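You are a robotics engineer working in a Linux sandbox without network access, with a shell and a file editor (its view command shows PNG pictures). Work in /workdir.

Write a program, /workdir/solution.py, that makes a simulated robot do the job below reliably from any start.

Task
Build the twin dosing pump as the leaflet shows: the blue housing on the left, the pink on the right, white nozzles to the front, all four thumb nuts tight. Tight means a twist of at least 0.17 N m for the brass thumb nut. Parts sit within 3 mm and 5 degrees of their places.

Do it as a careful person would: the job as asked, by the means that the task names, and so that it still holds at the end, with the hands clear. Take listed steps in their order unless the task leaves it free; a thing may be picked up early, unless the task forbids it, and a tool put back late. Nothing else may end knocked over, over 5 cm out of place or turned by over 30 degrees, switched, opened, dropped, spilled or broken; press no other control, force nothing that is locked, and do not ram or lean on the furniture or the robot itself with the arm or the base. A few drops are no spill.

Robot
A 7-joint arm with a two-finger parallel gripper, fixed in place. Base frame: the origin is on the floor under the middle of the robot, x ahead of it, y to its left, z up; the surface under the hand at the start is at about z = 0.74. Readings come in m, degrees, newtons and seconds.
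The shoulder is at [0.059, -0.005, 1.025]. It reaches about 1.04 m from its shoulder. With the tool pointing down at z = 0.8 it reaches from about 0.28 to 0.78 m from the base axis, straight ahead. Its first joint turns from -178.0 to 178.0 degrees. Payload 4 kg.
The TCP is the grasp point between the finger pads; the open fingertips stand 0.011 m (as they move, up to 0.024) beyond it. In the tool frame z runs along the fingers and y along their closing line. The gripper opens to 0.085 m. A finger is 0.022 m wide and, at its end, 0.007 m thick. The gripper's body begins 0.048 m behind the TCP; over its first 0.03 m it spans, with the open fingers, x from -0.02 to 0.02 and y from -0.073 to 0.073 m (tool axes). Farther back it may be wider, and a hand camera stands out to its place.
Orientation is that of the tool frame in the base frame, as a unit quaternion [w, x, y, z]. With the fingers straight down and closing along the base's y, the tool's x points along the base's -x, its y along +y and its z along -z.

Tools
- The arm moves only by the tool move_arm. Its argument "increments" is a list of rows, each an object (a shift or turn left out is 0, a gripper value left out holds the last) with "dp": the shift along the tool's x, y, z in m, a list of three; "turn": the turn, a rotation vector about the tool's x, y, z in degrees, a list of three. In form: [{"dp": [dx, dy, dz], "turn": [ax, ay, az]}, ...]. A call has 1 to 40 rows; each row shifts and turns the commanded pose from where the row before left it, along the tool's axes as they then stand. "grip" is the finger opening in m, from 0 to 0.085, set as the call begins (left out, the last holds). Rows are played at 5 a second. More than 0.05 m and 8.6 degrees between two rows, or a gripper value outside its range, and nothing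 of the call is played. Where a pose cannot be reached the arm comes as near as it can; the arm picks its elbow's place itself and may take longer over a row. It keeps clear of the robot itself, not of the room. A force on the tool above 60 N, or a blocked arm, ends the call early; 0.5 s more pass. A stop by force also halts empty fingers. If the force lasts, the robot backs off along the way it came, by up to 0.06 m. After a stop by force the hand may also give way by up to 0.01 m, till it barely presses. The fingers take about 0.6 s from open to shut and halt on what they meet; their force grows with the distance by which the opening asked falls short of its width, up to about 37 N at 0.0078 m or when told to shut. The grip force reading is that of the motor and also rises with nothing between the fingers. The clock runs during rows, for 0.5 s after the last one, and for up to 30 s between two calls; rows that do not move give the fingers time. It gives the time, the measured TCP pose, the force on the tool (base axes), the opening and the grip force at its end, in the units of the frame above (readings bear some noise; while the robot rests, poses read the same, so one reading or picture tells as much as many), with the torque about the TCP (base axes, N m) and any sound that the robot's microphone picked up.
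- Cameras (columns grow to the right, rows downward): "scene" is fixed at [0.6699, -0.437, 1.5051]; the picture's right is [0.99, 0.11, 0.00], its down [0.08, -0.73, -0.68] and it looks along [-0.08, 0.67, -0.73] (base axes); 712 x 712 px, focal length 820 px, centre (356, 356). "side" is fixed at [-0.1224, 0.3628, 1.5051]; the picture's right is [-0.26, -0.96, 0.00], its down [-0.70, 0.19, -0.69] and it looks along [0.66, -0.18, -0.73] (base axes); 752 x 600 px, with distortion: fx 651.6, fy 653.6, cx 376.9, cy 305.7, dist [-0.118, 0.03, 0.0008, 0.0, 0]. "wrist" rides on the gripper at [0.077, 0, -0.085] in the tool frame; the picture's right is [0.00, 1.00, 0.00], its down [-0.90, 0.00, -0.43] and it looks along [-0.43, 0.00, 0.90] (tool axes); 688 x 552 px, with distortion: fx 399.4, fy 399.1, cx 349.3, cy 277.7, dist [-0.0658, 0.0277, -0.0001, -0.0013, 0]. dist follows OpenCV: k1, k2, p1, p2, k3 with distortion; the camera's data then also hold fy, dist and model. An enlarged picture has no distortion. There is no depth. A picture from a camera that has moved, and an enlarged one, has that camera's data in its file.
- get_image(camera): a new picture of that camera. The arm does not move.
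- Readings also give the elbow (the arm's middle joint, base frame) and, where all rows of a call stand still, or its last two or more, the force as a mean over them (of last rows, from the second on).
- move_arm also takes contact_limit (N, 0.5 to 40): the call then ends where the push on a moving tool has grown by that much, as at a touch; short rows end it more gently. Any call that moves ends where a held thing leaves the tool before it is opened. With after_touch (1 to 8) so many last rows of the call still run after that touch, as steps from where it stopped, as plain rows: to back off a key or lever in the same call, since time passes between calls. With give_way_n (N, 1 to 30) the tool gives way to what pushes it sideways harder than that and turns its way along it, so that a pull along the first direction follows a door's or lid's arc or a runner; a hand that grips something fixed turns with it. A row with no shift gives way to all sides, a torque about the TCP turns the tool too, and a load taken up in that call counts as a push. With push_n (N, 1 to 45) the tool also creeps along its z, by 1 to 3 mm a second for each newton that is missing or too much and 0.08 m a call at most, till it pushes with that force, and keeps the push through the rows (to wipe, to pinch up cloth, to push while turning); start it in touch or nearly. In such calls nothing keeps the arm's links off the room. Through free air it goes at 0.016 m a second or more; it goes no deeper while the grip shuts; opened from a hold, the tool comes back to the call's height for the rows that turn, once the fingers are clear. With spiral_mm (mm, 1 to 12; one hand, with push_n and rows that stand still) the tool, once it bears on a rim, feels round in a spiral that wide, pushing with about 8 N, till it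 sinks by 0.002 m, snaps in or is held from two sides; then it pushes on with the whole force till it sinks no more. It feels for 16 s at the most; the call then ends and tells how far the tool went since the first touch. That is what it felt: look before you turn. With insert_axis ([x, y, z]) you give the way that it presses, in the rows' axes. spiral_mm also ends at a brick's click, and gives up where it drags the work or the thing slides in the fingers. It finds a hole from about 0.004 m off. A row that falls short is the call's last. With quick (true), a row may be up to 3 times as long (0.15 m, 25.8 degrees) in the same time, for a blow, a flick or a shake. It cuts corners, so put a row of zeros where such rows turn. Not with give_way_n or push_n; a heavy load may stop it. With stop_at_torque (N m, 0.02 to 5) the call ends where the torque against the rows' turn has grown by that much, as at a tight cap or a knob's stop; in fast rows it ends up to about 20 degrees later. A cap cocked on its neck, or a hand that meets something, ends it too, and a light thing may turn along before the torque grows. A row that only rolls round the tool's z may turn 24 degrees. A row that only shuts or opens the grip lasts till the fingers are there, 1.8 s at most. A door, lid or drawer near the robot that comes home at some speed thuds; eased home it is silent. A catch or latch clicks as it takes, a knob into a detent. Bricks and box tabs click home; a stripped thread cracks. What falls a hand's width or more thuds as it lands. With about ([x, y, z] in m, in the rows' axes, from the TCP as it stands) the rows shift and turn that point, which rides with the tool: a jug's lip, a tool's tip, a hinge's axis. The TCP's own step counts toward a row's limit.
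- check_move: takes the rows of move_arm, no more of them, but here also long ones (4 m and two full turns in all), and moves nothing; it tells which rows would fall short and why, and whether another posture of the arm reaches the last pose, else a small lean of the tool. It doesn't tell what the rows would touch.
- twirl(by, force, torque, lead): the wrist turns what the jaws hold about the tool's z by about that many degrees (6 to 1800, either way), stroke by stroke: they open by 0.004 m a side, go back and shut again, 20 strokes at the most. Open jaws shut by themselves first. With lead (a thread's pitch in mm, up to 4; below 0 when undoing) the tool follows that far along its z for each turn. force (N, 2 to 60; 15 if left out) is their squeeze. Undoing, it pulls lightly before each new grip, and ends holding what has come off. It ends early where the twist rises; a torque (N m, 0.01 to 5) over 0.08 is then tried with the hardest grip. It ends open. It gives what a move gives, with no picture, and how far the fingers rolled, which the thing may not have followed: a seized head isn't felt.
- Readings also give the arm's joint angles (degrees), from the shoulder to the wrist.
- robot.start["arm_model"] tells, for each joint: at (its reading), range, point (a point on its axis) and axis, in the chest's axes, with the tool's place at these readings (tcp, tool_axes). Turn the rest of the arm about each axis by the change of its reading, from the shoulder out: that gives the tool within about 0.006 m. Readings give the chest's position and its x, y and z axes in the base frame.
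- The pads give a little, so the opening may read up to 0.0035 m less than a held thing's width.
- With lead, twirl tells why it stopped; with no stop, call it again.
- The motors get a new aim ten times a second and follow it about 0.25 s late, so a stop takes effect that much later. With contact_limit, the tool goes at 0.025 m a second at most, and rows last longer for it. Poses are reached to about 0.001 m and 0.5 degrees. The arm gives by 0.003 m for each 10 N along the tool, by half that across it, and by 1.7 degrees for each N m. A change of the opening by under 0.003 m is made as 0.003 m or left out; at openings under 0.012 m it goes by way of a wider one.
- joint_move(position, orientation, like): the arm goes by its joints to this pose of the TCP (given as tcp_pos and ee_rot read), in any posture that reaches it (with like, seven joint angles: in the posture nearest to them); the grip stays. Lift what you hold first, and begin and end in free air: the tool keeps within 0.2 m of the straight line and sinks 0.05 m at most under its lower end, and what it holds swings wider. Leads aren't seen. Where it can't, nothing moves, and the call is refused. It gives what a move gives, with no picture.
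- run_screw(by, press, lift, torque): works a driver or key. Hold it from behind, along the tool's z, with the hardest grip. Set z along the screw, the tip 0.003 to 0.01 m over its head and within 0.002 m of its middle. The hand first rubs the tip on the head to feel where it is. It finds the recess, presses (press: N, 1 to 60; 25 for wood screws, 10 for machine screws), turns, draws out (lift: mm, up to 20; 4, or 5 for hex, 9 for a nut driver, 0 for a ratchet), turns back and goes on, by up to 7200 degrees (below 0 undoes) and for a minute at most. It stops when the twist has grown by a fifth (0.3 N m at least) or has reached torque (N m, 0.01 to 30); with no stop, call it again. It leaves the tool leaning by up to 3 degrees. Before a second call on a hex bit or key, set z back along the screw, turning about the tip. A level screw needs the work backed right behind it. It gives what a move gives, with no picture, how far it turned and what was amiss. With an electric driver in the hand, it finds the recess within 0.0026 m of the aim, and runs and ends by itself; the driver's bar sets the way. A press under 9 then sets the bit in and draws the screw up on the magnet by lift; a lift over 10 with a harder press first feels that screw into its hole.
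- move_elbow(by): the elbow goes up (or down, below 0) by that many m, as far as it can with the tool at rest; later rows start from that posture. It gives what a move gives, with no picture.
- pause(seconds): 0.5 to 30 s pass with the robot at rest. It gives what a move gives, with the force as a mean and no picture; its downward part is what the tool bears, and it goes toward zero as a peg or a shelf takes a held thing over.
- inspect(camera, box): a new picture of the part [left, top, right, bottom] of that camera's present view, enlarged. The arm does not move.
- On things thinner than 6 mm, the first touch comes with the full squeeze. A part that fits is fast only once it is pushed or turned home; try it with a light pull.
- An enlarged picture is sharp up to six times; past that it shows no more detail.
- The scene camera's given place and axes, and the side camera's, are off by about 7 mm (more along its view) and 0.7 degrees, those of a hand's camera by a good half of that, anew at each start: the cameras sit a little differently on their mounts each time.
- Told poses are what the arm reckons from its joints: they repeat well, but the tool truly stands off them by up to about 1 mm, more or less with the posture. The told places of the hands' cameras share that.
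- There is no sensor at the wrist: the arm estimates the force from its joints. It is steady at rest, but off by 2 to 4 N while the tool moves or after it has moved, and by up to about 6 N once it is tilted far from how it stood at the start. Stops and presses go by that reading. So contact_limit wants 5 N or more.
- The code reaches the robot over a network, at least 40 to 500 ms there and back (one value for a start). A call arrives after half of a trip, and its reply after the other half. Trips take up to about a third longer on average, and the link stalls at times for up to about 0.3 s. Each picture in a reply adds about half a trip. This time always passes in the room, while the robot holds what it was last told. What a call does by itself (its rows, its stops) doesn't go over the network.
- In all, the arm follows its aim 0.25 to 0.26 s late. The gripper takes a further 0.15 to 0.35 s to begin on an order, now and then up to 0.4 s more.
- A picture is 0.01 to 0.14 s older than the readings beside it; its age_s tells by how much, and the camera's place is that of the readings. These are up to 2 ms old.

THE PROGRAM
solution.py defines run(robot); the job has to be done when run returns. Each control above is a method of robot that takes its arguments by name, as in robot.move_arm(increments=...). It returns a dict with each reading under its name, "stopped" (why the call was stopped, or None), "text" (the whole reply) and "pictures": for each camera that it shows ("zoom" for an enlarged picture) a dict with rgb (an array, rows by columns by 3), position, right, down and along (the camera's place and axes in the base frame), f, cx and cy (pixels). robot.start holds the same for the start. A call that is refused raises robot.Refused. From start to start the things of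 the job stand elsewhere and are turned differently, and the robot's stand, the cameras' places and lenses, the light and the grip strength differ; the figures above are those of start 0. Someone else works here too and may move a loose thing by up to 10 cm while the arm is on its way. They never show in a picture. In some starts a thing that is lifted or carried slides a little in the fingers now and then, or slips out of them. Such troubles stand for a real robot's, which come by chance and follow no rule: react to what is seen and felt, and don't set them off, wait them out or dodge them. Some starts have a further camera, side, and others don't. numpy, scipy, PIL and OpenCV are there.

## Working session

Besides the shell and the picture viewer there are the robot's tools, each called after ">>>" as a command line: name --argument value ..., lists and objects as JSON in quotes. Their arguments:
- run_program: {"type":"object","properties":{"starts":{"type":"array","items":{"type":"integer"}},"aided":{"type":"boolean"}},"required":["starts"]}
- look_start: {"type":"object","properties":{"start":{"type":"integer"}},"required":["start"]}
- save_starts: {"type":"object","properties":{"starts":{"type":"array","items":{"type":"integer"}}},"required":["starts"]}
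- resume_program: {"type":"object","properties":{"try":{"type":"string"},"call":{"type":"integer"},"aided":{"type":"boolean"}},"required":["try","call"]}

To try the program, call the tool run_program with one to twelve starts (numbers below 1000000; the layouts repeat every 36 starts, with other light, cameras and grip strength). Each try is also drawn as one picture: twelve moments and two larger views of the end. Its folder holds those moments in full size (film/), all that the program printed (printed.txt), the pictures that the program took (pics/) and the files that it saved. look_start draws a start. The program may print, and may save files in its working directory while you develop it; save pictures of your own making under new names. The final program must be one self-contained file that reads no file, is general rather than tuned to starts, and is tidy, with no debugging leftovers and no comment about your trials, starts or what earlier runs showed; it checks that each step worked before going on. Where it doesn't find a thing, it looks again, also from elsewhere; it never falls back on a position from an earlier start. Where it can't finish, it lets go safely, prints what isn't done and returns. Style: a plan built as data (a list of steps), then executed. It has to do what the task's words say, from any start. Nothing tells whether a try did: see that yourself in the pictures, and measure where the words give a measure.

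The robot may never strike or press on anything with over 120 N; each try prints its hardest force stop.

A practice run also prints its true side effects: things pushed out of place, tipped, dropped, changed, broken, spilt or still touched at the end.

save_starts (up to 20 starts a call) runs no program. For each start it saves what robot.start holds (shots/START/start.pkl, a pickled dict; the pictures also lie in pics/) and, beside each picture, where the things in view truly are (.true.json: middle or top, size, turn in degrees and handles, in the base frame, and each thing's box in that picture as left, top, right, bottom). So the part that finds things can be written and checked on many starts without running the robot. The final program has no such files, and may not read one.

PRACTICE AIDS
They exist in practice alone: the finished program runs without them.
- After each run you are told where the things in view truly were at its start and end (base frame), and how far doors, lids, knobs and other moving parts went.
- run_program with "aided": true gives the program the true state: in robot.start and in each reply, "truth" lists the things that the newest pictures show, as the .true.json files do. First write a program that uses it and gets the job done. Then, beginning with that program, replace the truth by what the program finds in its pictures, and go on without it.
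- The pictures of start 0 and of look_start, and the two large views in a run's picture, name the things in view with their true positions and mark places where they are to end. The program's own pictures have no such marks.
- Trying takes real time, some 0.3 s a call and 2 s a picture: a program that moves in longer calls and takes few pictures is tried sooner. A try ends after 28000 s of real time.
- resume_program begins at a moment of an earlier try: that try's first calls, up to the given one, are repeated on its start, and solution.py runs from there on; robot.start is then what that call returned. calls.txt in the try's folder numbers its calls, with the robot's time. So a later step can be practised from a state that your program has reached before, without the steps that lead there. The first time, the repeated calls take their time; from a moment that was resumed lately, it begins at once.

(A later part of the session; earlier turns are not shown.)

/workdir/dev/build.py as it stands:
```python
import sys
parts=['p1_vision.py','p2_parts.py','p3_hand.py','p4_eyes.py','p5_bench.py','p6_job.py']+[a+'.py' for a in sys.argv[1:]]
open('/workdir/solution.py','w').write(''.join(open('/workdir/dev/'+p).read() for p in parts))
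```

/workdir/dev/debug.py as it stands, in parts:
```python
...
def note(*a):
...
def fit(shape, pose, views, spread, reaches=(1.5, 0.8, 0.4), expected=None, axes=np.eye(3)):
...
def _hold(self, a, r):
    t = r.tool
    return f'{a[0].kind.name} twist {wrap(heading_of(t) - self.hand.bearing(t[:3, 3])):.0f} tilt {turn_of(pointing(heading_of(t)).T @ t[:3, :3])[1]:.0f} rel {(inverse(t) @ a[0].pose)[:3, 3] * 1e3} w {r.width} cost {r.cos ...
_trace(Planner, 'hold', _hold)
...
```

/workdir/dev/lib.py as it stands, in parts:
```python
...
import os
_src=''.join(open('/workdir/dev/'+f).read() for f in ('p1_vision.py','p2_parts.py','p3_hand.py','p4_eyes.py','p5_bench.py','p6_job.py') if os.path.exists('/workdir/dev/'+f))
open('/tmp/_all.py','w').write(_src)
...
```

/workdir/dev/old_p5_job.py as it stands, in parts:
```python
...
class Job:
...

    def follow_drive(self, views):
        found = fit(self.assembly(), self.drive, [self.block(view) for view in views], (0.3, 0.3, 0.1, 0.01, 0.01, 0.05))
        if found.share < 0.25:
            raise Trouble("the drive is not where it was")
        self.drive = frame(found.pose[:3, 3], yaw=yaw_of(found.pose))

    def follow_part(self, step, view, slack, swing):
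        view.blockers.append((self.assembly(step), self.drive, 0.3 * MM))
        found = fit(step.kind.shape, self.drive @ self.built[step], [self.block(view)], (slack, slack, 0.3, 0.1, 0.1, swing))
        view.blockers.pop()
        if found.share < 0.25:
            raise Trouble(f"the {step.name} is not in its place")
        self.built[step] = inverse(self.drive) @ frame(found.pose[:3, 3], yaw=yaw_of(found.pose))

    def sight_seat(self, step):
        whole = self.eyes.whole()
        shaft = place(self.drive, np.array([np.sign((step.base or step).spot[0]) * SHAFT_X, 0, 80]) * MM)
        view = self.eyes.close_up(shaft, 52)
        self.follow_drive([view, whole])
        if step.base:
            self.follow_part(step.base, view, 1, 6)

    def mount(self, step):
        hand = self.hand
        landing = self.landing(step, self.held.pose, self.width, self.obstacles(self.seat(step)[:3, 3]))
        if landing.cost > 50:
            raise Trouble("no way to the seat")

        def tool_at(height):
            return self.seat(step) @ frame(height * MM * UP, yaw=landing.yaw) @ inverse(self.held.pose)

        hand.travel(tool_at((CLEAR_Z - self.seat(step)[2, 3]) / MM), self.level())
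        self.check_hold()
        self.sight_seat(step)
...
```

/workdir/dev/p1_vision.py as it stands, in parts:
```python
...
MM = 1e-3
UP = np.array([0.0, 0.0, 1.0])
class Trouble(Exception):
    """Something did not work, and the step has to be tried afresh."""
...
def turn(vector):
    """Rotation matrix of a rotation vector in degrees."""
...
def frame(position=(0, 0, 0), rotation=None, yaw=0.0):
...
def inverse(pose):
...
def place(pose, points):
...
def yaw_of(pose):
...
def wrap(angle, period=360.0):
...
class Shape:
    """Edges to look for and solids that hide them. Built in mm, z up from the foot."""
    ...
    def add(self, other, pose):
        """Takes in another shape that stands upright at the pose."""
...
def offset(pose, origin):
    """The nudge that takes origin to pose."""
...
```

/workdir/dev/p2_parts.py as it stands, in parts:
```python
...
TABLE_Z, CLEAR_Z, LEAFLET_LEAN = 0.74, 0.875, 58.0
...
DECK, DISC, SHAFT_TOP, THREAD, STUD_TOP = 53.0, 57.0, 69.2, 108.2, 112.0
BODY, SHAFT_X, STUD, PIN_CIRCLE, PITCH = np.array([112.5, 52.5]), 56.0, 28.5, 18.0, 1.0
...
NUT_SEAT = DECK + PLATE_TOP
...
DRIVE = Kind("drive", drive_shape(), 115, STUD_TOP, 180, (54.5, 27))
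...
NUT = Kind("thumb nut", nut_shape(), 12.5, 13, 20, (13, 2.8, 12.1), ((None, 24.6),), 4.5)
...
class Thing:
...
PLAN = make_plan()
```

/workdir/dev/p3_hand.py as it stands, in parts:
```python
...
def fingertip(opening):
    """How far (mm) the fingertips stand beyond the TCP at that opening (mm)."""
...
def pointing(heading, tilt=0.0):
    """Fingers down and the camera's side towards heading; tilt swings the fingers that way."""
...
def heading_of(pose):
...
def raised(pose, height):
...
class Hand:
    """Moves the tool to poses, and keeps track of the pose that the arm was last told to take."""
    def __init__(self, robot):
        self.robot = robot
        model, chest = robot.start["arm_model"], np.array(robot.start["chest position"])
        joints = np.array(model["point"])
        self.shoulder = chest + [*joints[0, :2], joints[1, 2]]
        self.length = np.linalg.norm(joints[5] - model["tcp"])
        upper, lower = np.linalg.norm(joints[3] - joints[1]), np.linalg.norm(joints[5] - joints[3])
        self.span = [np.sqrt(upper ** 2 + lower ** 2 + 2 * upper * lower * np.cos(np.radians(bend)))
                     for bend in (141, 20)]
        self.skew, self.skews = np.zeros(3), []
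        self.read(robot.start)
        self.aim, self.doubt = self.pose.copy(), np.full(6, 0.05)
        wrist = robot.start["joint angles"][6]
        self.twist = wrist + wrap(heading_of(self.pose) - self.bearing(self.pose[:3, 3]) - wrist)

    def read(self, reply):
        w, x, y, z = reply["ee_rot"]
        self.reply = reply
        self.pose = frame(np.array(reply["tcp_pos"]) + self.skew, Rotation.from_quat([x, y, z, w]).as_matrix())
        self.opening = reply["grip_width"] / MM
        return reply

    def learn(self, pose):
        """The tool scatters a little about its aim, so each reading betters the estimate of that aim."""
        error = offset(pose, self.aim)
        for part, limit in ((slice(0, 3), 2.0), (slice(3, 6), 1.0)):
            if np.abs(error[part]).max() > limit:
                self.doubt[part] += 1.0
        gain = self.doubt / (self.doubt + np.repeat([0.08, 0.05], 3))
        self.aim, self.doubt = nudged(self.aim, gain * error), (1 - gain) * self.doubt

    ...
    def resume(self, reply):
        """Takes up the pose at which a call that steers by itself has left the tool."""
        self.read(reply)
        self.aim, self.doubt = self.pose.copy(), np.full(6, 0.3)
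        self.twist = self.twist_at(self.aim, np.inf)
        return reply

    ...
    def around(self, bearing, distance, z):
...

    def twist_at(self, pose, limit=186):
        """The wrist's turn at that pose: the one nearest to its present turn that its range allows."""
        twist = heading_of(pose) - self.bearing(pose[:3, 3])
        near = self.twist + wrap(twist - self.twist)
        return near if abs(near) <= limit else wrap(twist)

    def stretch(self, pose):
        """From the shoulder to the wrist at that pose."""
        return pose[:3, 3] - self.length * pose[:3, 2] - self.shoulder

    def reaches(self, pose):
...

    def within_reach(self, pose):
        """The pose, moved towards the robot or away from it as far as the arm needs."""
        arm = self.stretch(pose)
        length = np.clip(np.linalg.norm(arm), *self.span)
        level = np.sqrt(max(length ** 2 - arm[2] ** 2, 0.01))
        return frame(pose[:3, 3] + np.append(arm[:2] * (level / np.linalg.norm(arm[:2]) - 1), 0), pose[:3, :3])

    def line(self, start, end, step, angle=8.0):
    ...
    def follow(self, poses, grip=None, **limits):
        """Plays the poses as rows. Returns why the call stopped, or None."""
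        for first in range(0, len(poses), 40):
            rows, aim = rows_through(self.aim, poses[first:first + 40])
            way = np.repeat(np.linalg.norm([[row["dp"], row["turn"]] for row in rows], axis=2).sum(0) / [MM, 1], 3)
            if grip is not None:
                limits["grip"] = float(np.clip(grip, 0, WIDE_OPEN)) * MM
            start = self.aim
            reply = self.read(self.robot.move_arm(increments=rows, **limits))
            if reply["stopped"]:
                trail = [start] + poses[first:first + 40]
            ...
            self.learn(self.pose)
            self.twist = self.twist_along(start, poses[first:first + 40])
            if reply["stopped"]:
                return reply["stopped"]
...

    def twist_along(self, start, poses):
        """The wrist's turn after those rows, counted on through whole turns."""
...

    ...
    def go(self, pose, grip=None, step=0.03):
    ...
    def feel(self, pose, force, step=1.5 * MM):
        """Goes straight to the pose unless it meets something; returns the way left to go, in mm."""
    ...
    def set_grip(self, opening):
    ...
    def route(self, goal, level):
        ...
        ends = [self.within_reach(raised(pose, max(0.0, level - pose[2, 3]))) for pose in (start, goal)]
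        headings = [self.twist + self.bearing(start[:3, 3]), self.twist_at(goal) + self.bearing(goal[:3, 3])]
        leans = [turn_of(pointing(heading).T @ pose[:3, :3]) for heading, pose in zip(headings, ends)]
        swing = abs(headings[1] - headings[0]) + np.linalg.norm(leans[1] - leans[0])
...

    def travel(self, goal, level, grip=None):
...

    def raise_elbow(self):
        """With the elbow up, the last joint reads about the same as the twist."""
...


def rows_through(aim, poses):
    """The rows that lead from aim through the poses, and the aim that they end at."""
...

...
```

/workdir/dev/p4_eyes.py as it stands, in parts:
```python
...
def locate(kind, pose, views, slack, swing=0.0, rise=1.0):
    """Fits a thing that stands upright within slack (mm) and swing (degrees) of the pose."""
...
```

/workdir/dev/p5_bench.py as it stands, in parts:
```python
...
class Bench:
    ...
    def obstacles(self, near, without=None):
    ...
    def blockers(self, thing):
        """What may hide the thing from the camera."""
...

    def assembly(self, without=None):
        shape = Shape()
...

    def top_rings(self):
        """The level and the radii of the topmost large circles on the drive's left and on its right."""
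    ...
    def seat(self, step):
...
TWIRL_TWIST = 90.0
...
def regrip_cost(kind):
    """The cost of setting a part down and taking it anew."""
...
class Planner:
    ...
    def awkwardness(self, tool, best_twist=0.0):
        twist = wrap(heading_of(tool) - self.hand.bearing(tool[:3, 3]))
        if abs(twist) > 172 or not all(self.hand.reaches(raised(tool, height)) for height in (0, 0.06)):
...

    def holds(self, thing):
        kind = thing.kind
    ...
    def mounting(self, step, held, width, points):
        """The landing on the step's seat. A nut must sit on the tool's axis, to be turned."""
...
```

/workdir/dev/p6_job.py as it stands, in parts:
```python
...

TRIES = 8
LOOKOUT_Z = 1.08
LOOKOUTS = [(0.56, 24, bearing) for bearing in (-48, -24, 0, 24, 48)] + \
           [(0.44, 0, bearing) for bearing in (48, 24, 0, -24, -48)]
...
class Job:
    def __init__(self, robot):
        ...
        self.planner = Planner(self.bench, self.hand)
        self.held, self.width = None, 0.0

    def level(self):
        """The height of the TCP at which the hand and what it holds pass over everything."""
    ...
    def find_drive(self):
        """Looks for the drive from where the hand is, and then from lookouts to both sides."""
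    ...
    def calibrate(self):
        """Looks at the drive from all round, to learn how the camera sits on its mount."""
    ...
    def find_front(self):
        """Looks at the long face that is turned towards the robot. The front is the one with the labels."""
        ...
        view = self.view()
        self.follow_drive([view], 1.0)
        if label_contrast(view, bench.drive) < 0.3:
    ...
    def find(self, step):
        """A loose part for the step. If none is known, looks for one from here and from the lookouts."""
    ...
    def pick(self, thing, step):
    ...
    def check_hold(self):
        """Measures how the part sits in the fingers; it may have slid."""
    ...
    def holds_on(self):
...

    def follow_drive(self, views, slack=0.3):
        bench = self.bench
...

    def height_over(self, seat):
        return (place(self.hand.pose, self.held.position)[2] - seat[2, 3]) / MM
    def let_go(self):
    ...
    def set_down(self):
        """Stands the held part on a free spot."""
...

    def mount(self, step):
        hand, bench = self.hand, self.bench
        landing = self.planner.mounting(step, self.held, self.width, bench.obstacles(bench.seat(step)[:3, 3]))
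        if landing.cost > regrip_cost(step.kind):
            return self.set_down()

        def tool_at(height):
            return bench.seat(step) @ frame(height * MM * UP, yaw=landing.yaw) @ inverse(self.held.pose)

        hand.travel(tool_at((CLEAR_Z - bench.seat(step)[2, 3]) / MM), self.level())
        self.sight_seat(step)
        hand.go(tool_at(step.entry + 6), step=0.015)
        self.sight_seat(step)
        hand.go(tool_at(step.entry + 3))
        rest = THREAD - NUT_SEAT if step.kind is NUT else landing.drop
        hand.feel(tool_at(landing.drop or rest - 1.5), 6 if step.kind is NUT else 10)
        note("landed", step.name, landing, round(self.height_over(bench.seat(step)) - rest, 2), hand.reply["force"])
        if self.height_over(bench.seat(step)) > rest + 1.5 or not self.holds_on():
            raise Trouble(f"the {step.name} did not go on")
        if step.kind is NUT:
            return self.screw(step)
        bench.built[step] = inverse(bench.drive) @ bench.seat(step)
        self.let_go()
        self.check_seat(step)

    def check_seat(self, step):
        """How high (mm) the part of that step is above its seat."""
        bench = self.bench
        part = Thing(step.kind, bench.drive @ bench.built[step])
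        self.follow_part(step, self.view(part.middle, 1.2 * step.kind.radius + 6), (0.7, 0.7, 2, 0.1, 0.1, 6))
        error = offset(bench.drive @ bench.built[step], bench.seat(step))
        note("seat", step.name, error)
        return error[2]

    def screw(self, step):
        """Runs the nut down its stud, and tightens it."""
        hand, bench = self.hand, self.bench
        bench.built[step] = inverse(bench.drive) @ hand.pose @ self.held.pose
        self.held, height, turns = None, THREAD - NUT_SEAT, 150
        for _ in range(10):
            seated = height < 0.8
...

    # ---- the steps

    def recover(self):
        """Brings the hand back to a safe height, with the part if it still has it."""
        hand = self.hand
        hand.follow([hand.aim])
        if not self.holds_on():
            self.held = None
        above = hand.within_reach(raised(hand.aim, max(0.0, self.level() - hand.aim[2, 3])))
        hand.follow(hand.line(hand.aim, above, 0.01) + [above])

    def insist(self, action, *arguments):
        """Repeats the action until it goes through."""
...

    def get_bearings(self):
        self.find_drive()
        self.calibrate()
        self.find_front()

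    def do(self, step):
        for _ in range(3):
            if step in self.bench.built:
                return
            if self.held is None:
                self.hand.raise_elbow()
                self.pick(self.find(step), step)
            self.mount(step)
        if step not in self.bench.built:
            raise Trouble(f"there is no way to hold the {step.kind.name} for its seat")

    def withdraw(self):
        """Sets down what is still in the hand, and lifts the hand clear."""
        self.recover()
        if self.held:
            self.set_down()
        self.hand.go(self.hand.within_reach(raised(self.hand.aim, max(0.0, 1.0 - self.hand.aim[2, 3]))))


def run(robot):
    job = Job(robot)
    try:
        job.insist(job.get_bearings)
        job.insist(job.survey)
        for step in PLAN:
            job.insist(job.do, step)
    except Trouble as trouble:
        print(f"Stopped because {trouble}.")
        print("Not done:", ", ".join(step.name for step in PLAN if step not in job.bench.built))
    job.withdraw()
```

```bash
cd /workdir/runs && cat > ../dev/seg.sh <<'EOF'
#!/bin/bash
# seg.sh run t0 t1
awk -F'[][]' -v a=$2 -v b=$3 '$2+0>=a && $2+0<=b' /workdir/runs/$1/log.txt | grep -v "fit[0-9]* confirm\|   confirm" | sed 's/np.int64//; s/np.float64//; s/ cpu [0-9.]*$//; s/  */ /g' | cut -c1-${4:-190}
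EOF
chmod +x ../dev/seg.sh; S=../dev/seg.sh; echo 33; $S 020_start33 130 182; $S 020_start33 660 700; echo 27;  $S 020_start27 538 570; echo 22; $S 020_start22 555 600; echo 2; $S 020_start2 660 760
```

```text
33
[130.3] fit55 look_at rotor [ 0.28 0.17 0.29 -0.2 -0.04 -0.21] 0.88/216 [413.1 383.4 743.5] 45.0
[130.3] hold rotor twist -2 tilt 0 rel [ 0. 0. 22.34] w 50 cost 0.8
[134.7] fit56 look_at rotor [ 0.1 0.24 0.31 -0.18 -0.01 -0.05] 0.84/213 [413.2 383.7 743.5] 45.0
[139.5] feel left 0.6 [-0.5, -1.1, 1.9] 
[142.1] set_grip 0 -> 49.9 34.2 N [-0.4, -1.2, 1.9]
[143.7] fit57 locate_held rotor [-0.11 0.09 -0.18 0.08 -0.28 -0.02] 0.83/179 [412.8 383.1 773.3] 45.0
[147.2] fit58 locate_held rotor [-0.02 -0.02 0.02 0. -0.03 -0.03] 0.75/179 [618.7 367.5 875.3] 77.1
[147.2] fit59 follow_drive shape [ 0.29 -0.27 -0.05 -0. -0. -0.01] 0.75/248 [607. 313.5 739.2] 77.1
[149.7] fit60 locate_held rotor [ 0.06 0. -0.06 -0.01 0.05 -0.02] 0.80/179 [619.5 367.8 814.4] 77.1
[149.7] fit61 follow_drive shape [0.18 0.29 0. 0. 0. 0.02] 0.62/126 [607.2 313.8 739.2] 77.1
[153.9] feel left 11.9 [0.8, 0.3, 0.9] STOP
[153.9] landed right rotor Landing(yaw=(0), drop=0, cost=8.25721895257865) 10.42 [0.8, 0.3, 0.9]
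[153.9] TROUBLE in do the right rotor did not go on
[158.6] fit62 locate_held rotor [-0.05 -0.01 0.03 0.03 -0.2 0.01] 0.78/179 [619.4 368.7 875.5] 77.1
[158.6] fit63 follow_drive shape [-0.18 -0.28 0.02 -0. -0. -0.02] 0.72/235 [607. 313.5 739.2] 77.1
[161.1] fit64 locate_held rotor [ 0.03 0.01 -0.03 -0.03 0.04 -0.02] 0.77/179 [619.6 368. 814.6] 77.1
[161.1] fit65 follow_drive shape [ 0.32 0.57 -0.06 0. 0. 0.01] 0.61/128 [607.3 314.1 739.1] 77.1
[165.2] feel left 12.9 [1.5, -0.2, -1.1] STOP
[165.2] landed right rotor Landing(yaw=(0), drop=0, cost=8.407572470932166) 11.37 [1.5, -0.2, -1.1]
[165.2] TROUBLE in do the right rotor did not go on
[169.9] fit66 locate_held rotor [-0.05 0. 0.02 0.01 -0.13 0. ] 0.76/179 [619.6 368.7 875. ] 77.1
[169.9] fit67 follow_drive shape [-0.28 -0.61 0. -0. -0. -0.02] 0.71/234 [607. 313.4 739.1] 77.0
[172.5] fit68 locate_held rotor [ 0.05 -0.01 -0.03 0.01 0.08 0. ] 0.75/179 [619.5 368.2 814.4] 77.1
[172.5] fit69 follow_drive shape [ 0.09 0.35 -0.02 0. 0. 0.02] 0.59/125 [607.1 313.8 739.1] 77.1
[177.1] feel left 1.8 [-1.5, -0.1, 4.5] 
[177.1] landed right rotor Landing(yaw=(0), drop=0, cost=8.39041114318294) 0.29 [-1.5, -0.1, 4.5]
[179.2] set_grip 54 -> 54.5 0.1 N [0.1, 0.0, -0.6]
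[660.7] fit191 look_at thumb nut [ 0.01 0.28 0.51 -0.02 0.06 -0.01] 1.00/104 [852. 99.7 743.7] 11.4
[663.8] feel left 0.4 [0.1, -0.4, 0.7] 
[665.8] set_grip 0 -> 24.7 33.4 N [-0.3, -0.3, 0.8]
[667.4] STOPPED stopped in row 5: the held thing left the tool; the commanded pose is now the measured one [0.4, 0.2, -0.4] 0.0 [0.8454, 0.0985, 0.8017]
[667.4] TROUBLE in do a move was stopped: stopped in row 5: the held thing left the tool; the commanded pose is now the measured one
[671.1] hold thumb nut twist 2 tilt 24 rel [-2.43 0. 29.21] w 24.6 cost 11.9
[674.1] fit193 look_at thumb nut [ 2. 1.02 0.77 -0.01 0.05 0.05] 1.00/104 [898.2 140.4 744. ] 11.4
[674.1] hold thumb nut twist 2 tilt 24 rel [-2.43 -0. 29.21] w 24.6 cost 11.9
[678.0] fit194 look_at thumb nut [ 0.21 0.51 0.5 -0.02 0.04 0.03] 1.00/104 [898.4 140.9 743.7] 11.4
[681.2] feel left 0.5 [-0.1, -0.5, 1.9] 
[683.3] set_grip 0 -> 24.7 33.5 N [-0.2, -0.5, 2.0]
[684.9] fit195 locate_held thumb nut [ 0.06 -0.13 -0.08 0. 0.19 -0.09] 1.00/88 [898.5 140.1 774.3] 11.4
[691.3] fit196 locate_held thumb nut [-0.14 -0.08 0.09 0.31 -0.31 0.15] 1.00/88 [413.2 382.5 763.4] 44.9
[694.7] feel left 3.3 [0.2, -0.6, 2.4] STOP
[697.0] set_grip 28.6 -> 28.8 0.0 N [0.3, -0.4, 2.1]
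[699.7] set_down 
[699.7] hold thumb nut twist -2 tilt 0 rel [ 0. 0. 28.25] w 24.6 cost 0.1
27
[538.3] feel left 0.5 [0.0, -0.1, 0.8] 
[540.2] set_grip 0 -> 14.8 31.8 N [-0.1, 1.0, -0.5]
[541.7] fit178 locate_held roller cage [ 0.07 0. -0.18 0. 0.02 0.1 ] 0.93/87 [451.9 -20.2 774.6] -0.1
[545.2] fit179 locate_held roller cage [-0.06 -0.01 0.15 0.14 -0.02 -0.03] 0.97/87 [ 432.9 -205.3 874.8] -59.1
[545.2] fit180 follow_drive shape [ 0.46 -0.14 0.32 -0.01 0.01 -0.01] 0.57/1143 [ 384.9 -233.5 739.7] 30.8
[545.2] fit181 follow_part rotor [ 0.17 0.05 -0.07 0.01 0.03 0.14] 0.58/88 [ 433.3 -204.8 797.2] 30.8
[547.0] fit182 locate_held roller cage [-0.05 -0. 0.03 0.13 -0.03 0.09] 0.93/87 [ 433.2 -204.4 833.8] -59.2
[547.0] fit183 follow_drive shape [ 0.04 -0.2 0.2 -0. 0. 0.07] 0.52/682 [ 385. -233.7 739.9] 30.8
[547.0] fit184 follow_part rotor [ 0.01 -0.01 -0.02 -0.01 0. 2.22] 0.67/48 [ 433.3 -205. 797.4] 33.1
[550.6] feel left 6.6 [-0.1, 0.9, -0.3] STOP
[550.6] landed cage of the right rotor Landing(yaw=(270), drop=0, cost=0.30789645354515616) 5.07 [-0.1, 0.9, -0.3]
[550.6] TROUBLE in do the cage of the right rotor did not go on
[554.7] fit185 locate_held roller cage [ 0.06 0.33 -0.33 -1.58 0.63 0.86] 0.94/87 [ 432.7 -204.9 875.6] -57.7
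[554.7] fit186 follow_drive shape [-0.34 -0.04 -0.11 -0.01 0.01 0.09] 0.51/1154 [ 384.6 -233.7 739.8] 30.9
[554.7] fit187 follow_part rotor [-0.25 -0.01 -0.15 0.02 0.02 -1.05] 0.46/72 [ 432.6 -205. 797.1] 32.2
[556.5] fit188 locate_held roller cage [-0.05 0.04 0.04 -0.51 0.01 0.16] 0.94/88 [ 431.9 -204.3 834.1] -58.1
[556.5] fit189 follow_drive shape [ 0.2 -0.06 0.15 -0.01 0.01 0. ] 0.48/708 [ 384.8 -233.8 740. ] 30.9
[556.5] fit190 follow_part rotor [-0.1 -0. -0.02 -0. 0. -0.08] 0.59/27 [ 432.7 -205. 797.3] 32.1
[560.0] feel left 1.7 [0.4, 1.0, 2.2] 
[560.0] landed cage of the right rotor Landing(yaw=(270), drop=0, cost=0.28344359739303826) 0.13 [0.4, 1.0, 2.2]
[561.9] set_grip 18.9 -> 18.4 0.1 N [1.1, 0.1, 0.3]
[564.9] fit191 follow_part roller cage [ 1.13 0.35 0.07 0.01 -0.04 -0.04] 0.98/123 [ 433.9 -204.7 821.2] 32.0
[564.9] seat cage of the right rotor [ 1.13 0.35 0.07 0. 0. -0.04]
[564.9] do cage of the right rotor DONE joints [-31.1, 25.8, -1.0, 104.3, -1.7, 49.5, -26.0]
[564.9] hold blue housing twist -135 tilt 0 rel [ 0. 0. 74.6] w 11.8 cost 1.6
[568.4] fit192 look_at blue housing [ 1.31 0.77 0.18 0.22 -0.16 -0.15] 0.84/220 [540.1 5.4 744.2] -90.1
[568.4] hold blue housing twist -46 tilt 0 rel [ 0. 0. 74.08] w 27.4 cost 1.7
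22
[556.3] set_grip 0 -> 27.9 38.1 N [1.4, 0.2, 2.4]
[557.8] fit172 locate_held blue housing [-0.55 0.09 0.54 -0.21 -0.51 0.14] 0.82/129 [851.3 144.4 774.3] -49.7
[563.9] fit173 locate_held blue housing [-0.26 0.09 -0.01 0.16 -0.31 -0.18] 0.84/129 [568.7 266.5 875.3] 113.9
[563.9] fit174 follow_drive shape [ 0.11 0.02 0. -0. 0. 0. ] 0.68/53 [591. 214.4 740.6] 114.0
[565.7] fit175 locate_held blue housing [ 0.02 0.22 0.02 -0.23 0.05 -0.11] 0.80/129 [567.9 265.7 833. ] 113.9
[565.7] fit176 follow_drive shape [-0.04 -0.09 0. 0. -0. -0. ] 0.17/2 [591. 214.3 740.6] 114.0
[568.0] TROUBLE in do the arm fell short of its aim
[571.7] fit177 locate_held blue housing [ 0.05 -0.16 -0.07 0.13 -0. 0.1 ] 0.79/129 [568.1 265.7 875. ] 113.9
[571.7] fit178 follow_drive shape [ 0.05 0.08 -0. -0. -0. 0. ] 0.67/49 [591. 214.5 740.6] 114.0
[573.5] fit179 locate_held blue housing [-0.03 0.09 0.04 -0.07 0.01 -0.06] 0.78/129 [568.7 265.4 832.3] 114.0
[573.5] fit180 follow_drive shape [ 0.05 -0.07 0. 0. 0. 0. ] 0.17/2 [591.1 214.4 740.6] 114.0
[582.9] fit181 find_drive shape [ 0.49 0.19 0.01 0.14 -0.32 -0.03] 0.64/634 [590.3 214.4 741.4] 114.0
[582.9] TROUBLE in do the drive is not where it was
[589.5] fit182 locate_held blue housing [ 0.63 -0.01 2.07 -0.11 1.77 -0.15] 0.41/129 [566.5 265.6 873.7] 114.0
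[589.5] fit183 locate_held blue housing [ 0.95 -0.15 0.09 0.14 0.91 0.01] 0.89/131 [566.6 265.4 870.2] 114.0
[589.5] fit184 follow_drive shape [ 0.69 0.17 0.01 -0. 0. 0.01] 0.47/53 [591. 214.5 740.6] 114.0
[591.4] fit185 locate_held blue housing [-0.05 -0.07 0.08 0.13 0.01 0.03] 0.83/131 [567.6 264.4 832.9] 114.0
[591.4] fit186 follow_drive shape [ 0.11 0.11 -0. -0. 0. 0. ] 0.58/10 [591.1 214.6 740.6] 114.0
[598.5] feel left 1.1 [-1.4, -2.6, 3.2] 
[598.5] landed pink housing Landing(yaw=(0), drop=0, cost=1.3192732330184003) -0.52 [-1.4, -2.6, 3.2]
2
[662.6] fit157 look_at roller cage [-0.16 -0.1 0.06 -0.01 0.04 -0.05] 0.98/120 [696.8 72.7 744.2] 46.7
[666.1] feel left 0.7 [0.0, 0.8, 0.8] 
[668.5] set_grip 0 -> 14.7 40.5 N [0.1, 0.7, 1.1]
[670.2] fit158 locate_held roller cage [ 0.07 -0.28 0.01 0.14 -0.06 -0.03] 0.94/89 [696.2 72.4 774.1] 46.7
[672.3] TROUBLE in do the arm fell short of its aim
[677.3] fit159 locate_held roller cage [ 0.1 0.01 -0.16 -0.1 0.16 -0.03] 0.98/89 [514.7 211.9 876. ] 35.8
[677.3] fit160 follow_drive shape [ 0.53 0.09 -0.18 0. 0. -0.01] 0.60/813 [469.9 176.7 739.9] 37.9
[677.3] fit161 follow_part rotor [-0.1 -0.1 -0.06 -0.01 0.04 -0.32] 0.71/72 [514. 211.2 796.7] 35.5
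[680.2] fit162 locate_held roller cage [ 0.03 -0.03 -0.04 -0.04 0.1 0.08] 0.93/89 [514. 210.9 834.2] 35.2
[680.2] fit163 follow_drive shape [-0.11 -0.29 -0.14 0. -0. 0.02] 0.64/348 [469.8 176.4 739.8] 37.9
[680.2] fit164 follow_part rotor [-0.09 0.01 0.02 0.01 0. 0.01] 0.83/24 [513.7 210.9 796.5] 35.5
[685.1] feel left 2.4 [-0.5, -0.5, 5.3] 
[685.1] landed cage of the right rotor Landing(yaw=(0), drop=0, cost=0.0440815101651728) 0.83 [-0.5, -0.5, 5.3]
[687.8] set_grip 18.9 -> 19.2 0.1 N [-0.2, 0.2, 1.3]
[691.3] fit165 follow_part roller cage [-0.44 0.73 0.71 0.01 -0.03 0.06] 0.97/118 [513.3 211.6 821.1] 35.6
[691.3] seat cage of the right rotor [-0.44 0.73 0.71 0. 0. 0.06]
[691.3] do cage of the right rotor DONE joints [-11.8, 70.2, -93.0, 86.6, -110.0, -94.1, 124.5]
[695.1] hold blue housing twist -43 tilt 0 rel [ 0. 0. 74.08] w 27.4 cost 1.0
[698.4] fit166 look_at blue housing [-0.32 0.25 0.27 0.02 0.25 0. ] 0.87/220 [481.6 425.7 744. ] -42.8
[698.4] hold blue housing twist -43 tilt 0 rel [ 0. 0. 74.08] w 27.4 cost 1.0
[702.3] fit167 look_at blue housing [ 0.26 -0.17 0.17 0.02 0.03 -0.02] 0.81/189 [481.8 425.5 743.9] -42.8
[706.0] feel left 0.4 [-0.4, -0.2, 0.6] 
[708.4] set_grip 0 -> 27.9 39.9 N [-0.2, 0.1, 0.8]
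[710.1] fit168 locate_held blue housing [ 0.03 -0.48 -0.22 0.28 0.15 -0.1 ] 0.80/134 [482. 425.6 774.3] -42.8
[714.7] fit169 locate_held blue housing [-1.08 -0.02 0.85 0. -0.88 0.16] 0.84/134 [425.2 141.1 873.8] 37.5
[714.7] fit170 follow_drive shape [-0.05 0.01 -0.05 0. 0. 0. ] 0.59/358 [469.8 176.4 739.7] 37.9
[717.5] fit171 locate_held blue housing [-0.1 -0.09 0.06 0.11 -0.06 -0.13] 0.79/134 [425.4 142.3 831.6] 37.7
[717.5] fit172 follow_drive shape [ 0.04 0.03 -0.07 -0. 0. -0. ] 0.64/353 [469.8 176.5 739.7] 37.9
[725.9] feel left 1.5 [0.0, 0.4, 3.6] 
[725.9] landed blue housing Landing(yaw=(0), drop=0, cost=0.6158700251507162) -0.04 [0.0, 0.4, 3.6]
[728.5] set_grip 31.4 -> 30.9 0.1 N [0.0, 0.9, 0.9]
[731.9] fit173 follow_part blue housing [-0.14 0.35 -0.06 -0.08 -0. -0.68] 0.69/208 [425.5 142.4 792.6] 37.3
[731.9] seat blue housing [-0.14 0.35 -0.06 0. 0. -0.68]
[731.9] do blue housing DONE joints [-23.5, 72.1, -106.2, 108.2, -111.9, -98.3, 173.7]
[733.5] hold pink housing twist -8 tilt 6 rel [-5.37 0. 74.65] w 27.4 cost 1.4
[737.6] fit174 look_at blue housing [-0.18 -0.53 0.31 -0.09 0.32 0.1 ] 0.91/220 [775.5 119.5 744. ] -43.3
[737.6] hold pink housing twist -8 tilt 6 rel [-5.37 0. 74.65] w 27.4 cost 1.4
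[741.5] fit175 look_at blue housing [-0.04 -0.06 0.06 -0.08 0.31 0.03] 0.86/181 [775.5 119.4 743.7] -43.3
[745.2] feel left 0.6 [0.2, 0.9, 0.3] 
[747.5] set_grip 0 -> 27.9 39.5 N [0.3, 1.2, 1.0]
[749.3] fit176 locate_held blue housing [-0.58 0.17 0.08 -0.24 -0.89 0. ] 0.80/130 [774.7 119.8 773.7] -43.3
[753.3] TROUBLE in do the arm fell short of its aim
[756.6] TROUBLE in do the arm fell short of its aim
[759.9] TROUBLE in do the arm fell short of its aim
```

```bash
cd /workdir/runs && for s in 2 22 5; do echo $s; grep "DONE\|landed" 020_start$s/log.txt | grep DONE | sed 's/.*joints //; s/ cpu.*//' | awk -F'[][, ]+' '{printf "(%d %d %d %d) ", $4,$6,$7,$8}'; echo; done; python3 - <<'EOF'
import pickle
st=pickle.load(open('/workdir/shots/0/start.pkl','rb')); m=st['arm_model']
for k,v in m.items(): print(k,v)
import glob,re,numpy as np
for s in range(0,36,3):
    st=pickle.load(open(f'/workdir/shots/{s}/start.pkl','rb')); print(st['joint angles'],end=' ')
EOF
grep -h "^\[[0-9.]*\] seat" 020_*/log.txt | grep -v nut | python3 -c "
import sys,re,numpy as np,collections
R=collections.defaultdict(list)
for l in sys.stdin:
    k=[w for w in ('roller','cage','housing','rotor') if w in l][0]
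    R[k].append([float(x) for x in re.search(r'\[([^\]]*)\]\$',l.strip())[1].split()])
np.set_printoptions(precision=2,suppress=True)
print()
for k,v in R.items(): v=np.array(v); print(k,len(v),'z',v[:,2].min(),v[:,2].mean(),v[:,2].max(),'xy',np.hypot(v[:,0],v[:,1]).max(),'yaw',np.abs(v[:,5]).max())
"
```

```text
2
(-2 2 41 45) (-2 2 51 40) (22 -14 47 -59) (21 -12 44 -57) (17 -117 -29 52) (-51 -148 -54 125) (-29 -157 -59 84) (-27 -148 -60 57) (-41 -105 -60 49) (-56 -130 -50 135) (-58 -143 -57 145) (-93 -110 -94 124) (-106 -111 -98 173) 
22
(11 -9 62 -16) (10 -8 61 -27) (4 -3 63 7) (0 0 64 25) (13 -4 44 -19) (32 -1 43 -58) (2 -1 63 -3) (1 -1 63 0) (15 -28 74 -54) (7 0 100 24) (11 -8 65 0) (6 -5 65 3) (14 -9 67 -30) (-31 11 90 126) (104 -85 107 -175) 
5
(-1 1 50 41) (31 -21 45 -60) (19 -13 53 -33) (18 -13 55 -37) (-2 15 72 43) (-4 2 53 37) (17 -10 45 -23) (19 -6 40 -34) (8 -15 33 42) (-29 -16 60 124) (27 -17 57 -16) (19 -9 49 18) (15 -10 57 6) (13 -7 50 15) (118 -81 118 -175) 
at [-8.12, 30.17, -44.92, 68.3, 20.77, 89.36, 147.1]
range [[-175.0, 175.0], [-126.0, 126.0], [-175.0, 175.0], [2.0, 145.0], [-175.0, 175.0], [-117.0, 117.0], [-175.0, 175.0]]
point [[0.06, 0.0, -0.1284], [0.0592, -0.0053, 0.0], [0.163, -0.0266, 0.1819], [0.2645, -0.0365, 0.366], [0.4363, 0.0817, 0.366], [0.5252, 0.1393, 0.3648], [0.5251, 0.1395, 0.1973]]
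axis [[0.0, 0.0, 1.0], [0.1412, 0.99, 0.0], [-0.4976, 0.071, -0.8645], [-0.5043, 0.7873, 0.3549], [-0.8397, -0.5429, 0.0111], [-0.5429, 0.8398, 0.0003], [0.0, -0.0003, 1.0]]
slides [False, False, False, False, False, False, False]
tcp [0.5251, 0.1396, 0.0553]
tool_axes [[-1.0, 0.0004, 0.0], [0.0004, 1.0, 0.0003], [0.0, 0.0003, -1.0]]
[-8.1, 30.2, -44.9, 68.3, 20.8, 89.4, 147.1] [-29.1, 28.1, -61.0, 78.7, 24.4, 87.1, 149.8] [-10.9, 27.7, -48.7, 86.4, 21.2, 75.3, 140.0] [-8.1, 28.8, 36.1, 77.3, -16.8, 79.1, -136.1] [-54.5, 25.7, 19.0, 79.5, -8.3, 76.1, -106.2] [57.1, 16.4, -2.2, 85.6, 0.6, 78.0, 120.7] [-36.0, 19.6, 8.9, 83.6, -3.1, 77.0, -134.9] [125.8, -41.1, 78.9, 83.6, 41.4, 102.1, 139.9] [-32.7, 37.1, -67.6, 80.9, 34.2, 84.2, 146.2] [-22.8, 19.3, -54.3, 81.9, 15.6, 86.7, 149.2] [-63.1, 4.5, 2.1, 90.4, -0.2, 85.1, -114.8] [15.2, 14.8, 39.0, 91.6, -9.4, 77.2, -155.1] 
rotor 16 z -0.34 -0.02125 0.28 xy 0.8558621384311845 yaw 0.53
roller 64 z -0.01 0.63609375 1.54 xy 0.9234717104492157 yaw 3.84
cage 16 z -0.22 0.36 0.94 xy 1.264792473095883 yaw 0.63
housing 15 z -0.93 -0.14733333333333337 0.69 xy 0.6702984409947558 yaw 0.68
```

```bash
cd /workdir/dev && python3 - <<'EOF'
import re
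s=open('p3_hand.py').read()
old=s[s.index('        upper, lower = np.linalg'):s.index('    def learn(')]
new='''        self.upper, self.lower = np.linalg.norm(joints[[3, 5]] - joints[[1, 3]], axis=1)
        self.span = [abs(self.upper + self.lower * np.exp(1j * np.radians(bend))) for bend in (141, 20)]
        self.skew, self.skews = np.zeros(3), []
        self.resume(robot.start)

    def read(self, reply):
        w, x, y, z = reply["ee_rot"]
        self.reply, self.joints = reply, reply["joint angles"]
        self.pose = frame(np.array(reply["tcp_pos"]) + self.skew, Rotation.from_quat([x, y, z, w]).as_matrix())
        self.opening = reply["grip_width"] / MM
        return reply

'''
s=s.replace(old,new)
s=s.replace("        self.twist = self.twist_at(self.aim, np.inf)\n        return reply","        return reply")
old=s[s.index('    def twist_at('):s.index('    def stretch(')]
new='''    def twist(self, pose, near=0.0):
        """The tool's heading against the arm's, which is about what the last joint reads."""
        return near + wrap(heading_of(pose) - self.bearing(pose[:3, 3]) - near)

'''
s=s.replace(old,new)
s=s.replace('''    def within_reach(''','''    def wrist(self, pose):
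        """The sizes of the fifth and sixth joints' angles at that pose, with the elbow up."""
        arm = self.stretch(pose)
        length, level = np.linalg.norm(arm), np.linalg.norm(arm[:2])
        droop = np.arccos(np.clip((length ** 2 + self.lower ** 2 - self.upper ** 2) / (2 * length * self.lower), -1, 1))
        side = np.cross(UP, arm) / level
        hinge = np.cross(turn(np.degrees(droop) * side) @ arm / length, pose[:3, 2])
        size = max(np.linalg.norm(hinge), 1e-6)
        return np.degrees([np.arccos(np.clip(hinge @ side / size, -1, 1)), np.arcsin(min(size, 1))])

    def within_reach(''')
s=s.replace("            self.twist = self.twist_along(start, poses[first:first + 40])\n","")
old=s[s.index('    def twist_along('):s.index('    def run(')]
s=s.replace(old,'')
s=s.replace("""        headings = [self.twist + self.bearing(start[:3, 3]), self.twist_at(goal) + self.bearing(goal[:3, 3])]
""","""        headings = [self.twist(start, self.joints[6]) + self.bearing(start[:3, 3]),
                    self.twist(goal) + self.bearing(goal[:3, 3])]
""")
old=s[s.index('    def raise_elbow('):s.index('def rows_through')]
new='''    def rise(self, level):
        """Goes straight up to the level, and inwards as far as its reach demands."""
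        above = self.within_reach(raised(self.aim, max(0.0, level - self.aim[2, 3])))
        low = raised(self.aim, np.clip(level - self.aim[2, 3], 0, 0.04))
        self.follow(self.line(self.aim, low, 0.01) + self.line(low, above, 0.02) + [above])

    def unwind(self):
        """If the arm has drifted into an odd posture, it goes high up and takes the usual one."""
        _, shoulder, elbow, _, forearm, wrist, last = self.joints
        if shoulder < -15 or abs(elbow) > 75 or abs(forearm) > 75 or wrist < 0 or abs(last) > 172:
            self.rise(1.1)
            bearing = self.bearing(self.aim[:3, 3])
            x, y, z, w = Rotation.from_matrix(pointing(bearing)).as_quat().tolist()
            try:
                self.resume(self.robot.joint_move(position=self.around(bearing, 0.45, 1.12).tolist(),
                                                  orientation=[w, x, y, z], like=[bearing, 15, 0, 70, 0, 95, 0]))
            except self.robot.Refused:
                self.resume(self.robot.move_elbow(by=0.3))


'''
s=s.replace(old,new)
open('p3_hand.py','w').write(s)

s=open('p5_bench.py').read()
old=s[s.index('        twist = wrap(heading_of(tool)'):s.index('    def holds(')]
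new='''        if not all(self.hand.reaches(raised(tool, height)) for height in (0, 0.06)):
            return np.inf
        twist, (roll, bend) = self.hand.twist(tool), self.hand.wrist(tool)
        if abs(twist) + roll > 170 or roll > 55 or bend < 6:
            return np.inf
        return 0.01 * abs(twist - best_twist) + 0.1 * (max(0, abs(twist) + roll - 135) + max(0, roll - 25, 16 - bend))

'''
s=s.replace(old,new)
old=s[s.index('    def assembly('):s.index('    def top_rings(')]
new='''    def assembly(self, without=()):
        """The drive with what is on it, as one shape."""
        shape = Shape()
        shape.add(DRIVE.shape, np.eye(4))
        for step, pose in self.built.items():
            if step not in without:
                shape.add(step.kind.shape, pose)
        return shape

    def group(self, step):
        """The step and those built on it, and their parts as one shape in the frame of the first."""
        steps, shape = [other for other in self.built if step in (other, other.base)], Shape()
        for other in steps:
            shape.add(other.kind.shape, inverse(self.built[step]) @ self.built[other])
        return steps, shape

'''
s=s.replace(old,new)
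open('p5_bench.py','w').write(s)

s=open('p6_job.py').read()
old=s[s.index('    def follow_drive('):s.index('    def height_over(')]
new='''    def follow_drive(self, views):
        bench = self.bench
        found = fit(bench.assembly(), bench.drive, views, (1, 1, 0.4, 0.02, 0.02, 0.3))
        if found.share < 0.35:
            self.find_drive()
            raise Trouble("the drive is not where it was")
        bench.drive = frame(found.pose[:3, 3], yaw=yaw_of(found.pose))

    def follow_part(self, step, view, spread):
        """Measures where the part of that step is on the drive; what it carries goes along."""
        bench = self.bench
        steps, shape = bench.group(step)
        view.blockers.append((bench.assembly(steps), bench.drive, 0.3 * MM))
        found = fit(shape, bench.drive @ bench.built[step], [view], spread)
        view.blockers.pop()
        if found.share < 0.3:
            raise Trouble(f"the {step.name} is not in its place")
        change = inverse(bench.built[step] @ inverse(frame(found.pose[:3, 3], yaw=yaw_of(found.pose))) @ bench.drive)
        change = inverse(bench.drive) @ frame(found.pose[:3, 3], yaw=yaw_of(found.pose)) @ inverse(bench.built[step])
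        for other in steps:
            bench.built[other] = change @ bench.built[other]

    def sight_seat(self, step):
        """Measures afresh where the step's part has to go."""
        whole = self.view()
        side = np.sign((step.base or step).spot[0])
        spot = (step.spot[:2] if step.kind is NUT else (side * SHAFT_X, 0))
        view = self.view(place(self.bench.drive, np.array([*spot, 85]) * MM), 50)
        self.follow_drive([view, whole])
        if step.base:
            self.follow_part(step.base, view, (0.7, 0.7, 0.1, 0.05, 0.05, 5))

'''
new=new.replace("        change = inverse(bench.built[step] @ inverse(frame(found.pose[:3, 3], yaw=yaw_of(found.pose))) @ bench.drive)\n","")
s=s.replace(old,new)
s=s.replace("self.follow_drive([view], 1.0)","self.follow_drive([view])")
old=s[s.index('    def mount('):s.index('    # ---- the steps')]
new='''    def mount(self, step):
        hand, bench = self.hand, self.bench
        landing = self.planner.mounting(step, self.held, self.width, bench.obstacles(bench.seat(step)[:3, 3]))
        if landing.cost > regrip_cost(step.kind):
            return self.set_down()
        aside = 0.6 * turn([0, 0, 137.5 * self.jams])[0] * (self.jams > 1)

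        def tool_at(height):
            return bench.seat(step) @ frame((aside + height * UP) * MM, yaw=landing.yaw) @ inverse(self.held.pose)

        above = tool_at((CLEAR_Z - bench.seat(step)[2, 3]) / MM)
        back = turn([0, 0, heading_of(above)])[:, 0] * (30 + 0.7 * step.kind.radius) * MM
        hand.travel(hand.within_reach(frame(above[:3, 3] - back, above[:3, :3])), self.level())
        self.check_hold()
        self.sight_seat(step)
        hand.travel(tool_at(step.entry + 6), above[2, 3])
        self.check_hold()
        hand.go(tool_at(step.entry + 3))
        rest = THREAD - NUT_SEAT if step.kind is NUT else landing.drop
        hand.feel(tool_at(landing.drop or rest - 1.5), 6 if step.kind is NUT else 10)
        note("landed", step.name, landing, round(self.height_over(bench.seat(step)) - rest, 2), hand.reply["force"])
        if self.height_over(bench.seat(step)) > rest + 1.5 or not self.holds_on():
            self.jams += 1
            raise Trouble(f"the {step.name} did not go on")
        self.jams, bench.built[step] = 0, inverse(bench.drive) @ raised(bench.seat(step), (rest - landing.drop) * MM)
        if step.kind is NUT:
            self.twirl(step, 150, 0.22)
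        else:
            self.let_go()

    def seat_error(self, step):
        """Looks how far (mm, degrees) the part of that step is from its seat."""
        bench = self.bench
        part = Thing(step.kind, bench.drive @ bench.built[step])
        view = self.view(part.middle, 1.2 * step.kind.radius + 7)
        if step.kind is NUT:
            bench.built[step] = inverse(bench.drive) @ locate(NUT, part.pose, [view], 1.5, 10, 0.5).pose
        self.follow_part(step, view, (0.5, 0.5, 2, 0.1, 0.1, 6))
        error = offset(bench.drive @ bench.built[step], bench.seat(step))
        note("seat", step.name, error)
        return error

    def twirl(self, step, angle, torque):
        """Turns the nut that is between the fingers. Tells whether the torque was reached."""
        reply = self.hand.resume(self.robot.twirl(by=angle, force=15, torque=torque, lead=PITCH))
        note("twirl", reply.get("fingers rolled"), reply.get("strokes"), reply["stopped"], reply["joint angles"], reply["force"])
        self.held = None
        self.hand.set_grip(self.width + 10)
        lower = raised(self.bench.built[step], -reply.get("fingers rolled", 0) / 360 * PITCH * MM)
        self.bench.built[step] = raised(lower, max(0.0, NUT_SEAT * MM - lower[2, 3]))
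        return "torque" in (reply["stopped"] or "")

    def screw(self, step):
        """Runs the nut down its stud until it is snug, and then tightens it."""
        hand, bench, snug = self.hand, self.bench, False
        for _ in range(8):
            down = self.seat_error(step)[2] < 1.5
            grasp = place(bench.drive @ bench.built[step], (NUT.tip + fingertip(self.width)) * MM * UP)
            hand.travel(frame(grasp, pointing(hand.bearing(grasp) + TWIRL_TWIST)), 0)
            if snug and down:
                if self.twirl(step, 90, TIGHT):
                    return self.let_go()
            else:
                snug = self.twirl(step, 900, SNUG)
        raise Trouble(f"the {step.name} did not get tight")

'''
s=s.replace(old,new)
s=s.replace("self.twirl(step, 150, 0.22)","self.twirl(step, 150, SNUG)").replace("TRIES = 8\n","TRIES = 8\nSNUG, TIGHT = 0.22, 0.32   # N m; the reading of the torque may be off by 0.1\n")
s=s.replace("        self.held, self.width = None, 0.0\n","        self.held, self.width = None, 0.0\n        self.jams = 0\n")
old=s[s.index('    def recover('):s.index('    def insist(')]
new='''    def recover(self):
        """Brings the hand back to a safe height, with the part if it still has it."""
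        self.hand.follow([self.hand.aim])
        if not self.holds_on():
            self.held = None
        self.hand.rise(self.level())
        self.hand.unwind()

'''
s=s.replace(old,new)
old=s[s.index('    def get_bearings('):]
new='''    def get_bearings(self):
        self.hand.unwind()
        self.find_drive()
        self.calibrate()
        self.find_front()

    def do(self, step):
        for _ in range(3):
            if step not in self.bench.built:
                if self.held is None:
                    self.hand.unwind()
                    self.pick(self.find(step), step)
                self.mount(step)
        if step not in self.bench.built:
            raise Trouble(f"there is no way to hold the {step.kind.name} for its seat")
        if step.kind is NUT:
            self.screw(step)
        self.seat_error(step)

    def withdraw(self):
        """Sets down what is still in the hand, and lifts the hand clear."""
        self.recover()
        if self.held:
            self.insist(self.set_down)
        self.hand.rise(1.0)


def run(robot):
    job, left = Job(robot), list(PLAN)
    try:
        job.insist(job.get_bearings)
        job.insist(job.survey)
        while left:
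            job.insist(job.do, left[0])
            left.pop(0)
    except Trouble as trouble:
        print(f"Stopped because {trouble}. Not done:", ", ".join(step.name for step in left))
    try:
        job.withdraw()
    except Trouble as trouble:
        print(f"A part is still in the hand because {trouble}.")
'''
s=s.replace(old,new)
open('p6_job.py','w').write(s)
s=open('debug.py').read()
s+='''_unwind = Hand.unwind
def _unwind2(self):
    j = self.joints; _unwind(self)
    if self.joints is not j: note('UNWOUND', j, self.joints)
Hand.unwind = _unwind2
_run = Hand.run
def _run2(self, poses, grip=None):
    try: _run(self, poses, grip)
    except Trouble:
        note('RUNFAIL', offset(self.pose, poses[-1]), self.joints, self.twist(poses[-1]), self.wrist(poses[-1]), self.reply['text'].splitlines()[-1][:200]); raise
Hand.run = _run2
'''
s=s.replace("wrap(heading_of(t) - self.hand.bearing(t[:3, 3]))","self.hand.twist(t)")
s=s.replace('''f'{a[0].name} DONE joints {s.hand.reply["joint angles"]}\'''','''f'{a[0].name} DONE joints {s.hand.reply["joint angles"]} {s.hand.wrist(s.hand.pose)}\'''')
open('debug.py','w').write(s)
EOF
python3 build.py debug && cat > t_w.py <<'EOF'
exec(open('/workdir/dev/lib.py').read())
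class R: pass
for s in (15,30,0):
    R.start=pickle.load(open(f'/workdir/shots/{s}/start.pkl','rb')); h=Hand(R); print(h.joints,h.wrist(h.pose),h.twist(h.pose,h.joints[6]),h.span)
for r in (.21,.25,.3,.35,.5,.7):
    print(r,[ (t,h.reaches(P),h.wrist(P).round()) for t in (-18,-6,0,12) for P in [frame(h.around(0,r,.77),pointing(0,t))]])
EOF
python3 t_w.py | sed 's/np.True_/T/g;s/np.False_/F/g;s/array//g'
```

```text
[57.1, 16.4, -2.2, 85.6, 0.6, 78.0, 120.7] [ 0. 78.] 121.10444145444002 [np.float64(0.2651123377446841), np.float64(0.7242991161589212)]
[-63.1, 4.5, 2.1, 90.4, -0.2, 85.1, -114.8] [ 0.   85.09] -115.17890769870574 [np.float64(0.26506874207350456), np.float64(0.7241394292037214)]
[-8.1, 30.2, -44.9, 68.3, 20.8, 89.4, 147.1] [ 0.   86.46] 163.32675357299334 [np.float64(0.26512073571463407), np.float64(0.7243098412696168)]
0.21 [(-18, T, ([ 0., 30.])), (-6, F, ([ 0., 12.])), (0, F, ([0., 1.])), (12, F, ([180.,  28.]))]
0.25 [(-18, T, ([ 0., 36.])), (-6, T, ([ 0., 18.])), (0, F, ([0., 8.])), (12, F, ([180.,  18.]))]
0.3 [(-18, T, ([ 0., 42.])), (-6, T, ([ 0., 25.])), (0, T, ([ 0., 15.])), (12, F, ([180.,   8.]))]
0.35 [(-18, T, ([ 0., 49.])), (-6, T, ([ 0., 31.])), (0, T, ([ 0., 21.])), (12, T, ([180.,   1.]))]
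0.5 [(-18, T, ([ 0., 70.])), (-6, T, ([ 0., 50.])), (0, T, ([ 0., 40.])), (12, T, ([ 0., 19.]))]
0.7 [(-18, F, ([ 0., 69.])), (-6, F, ([ 0., 83.])), (0, T, ([ 0., 74.])), (12, T, ([ 0., 47.]))]
```

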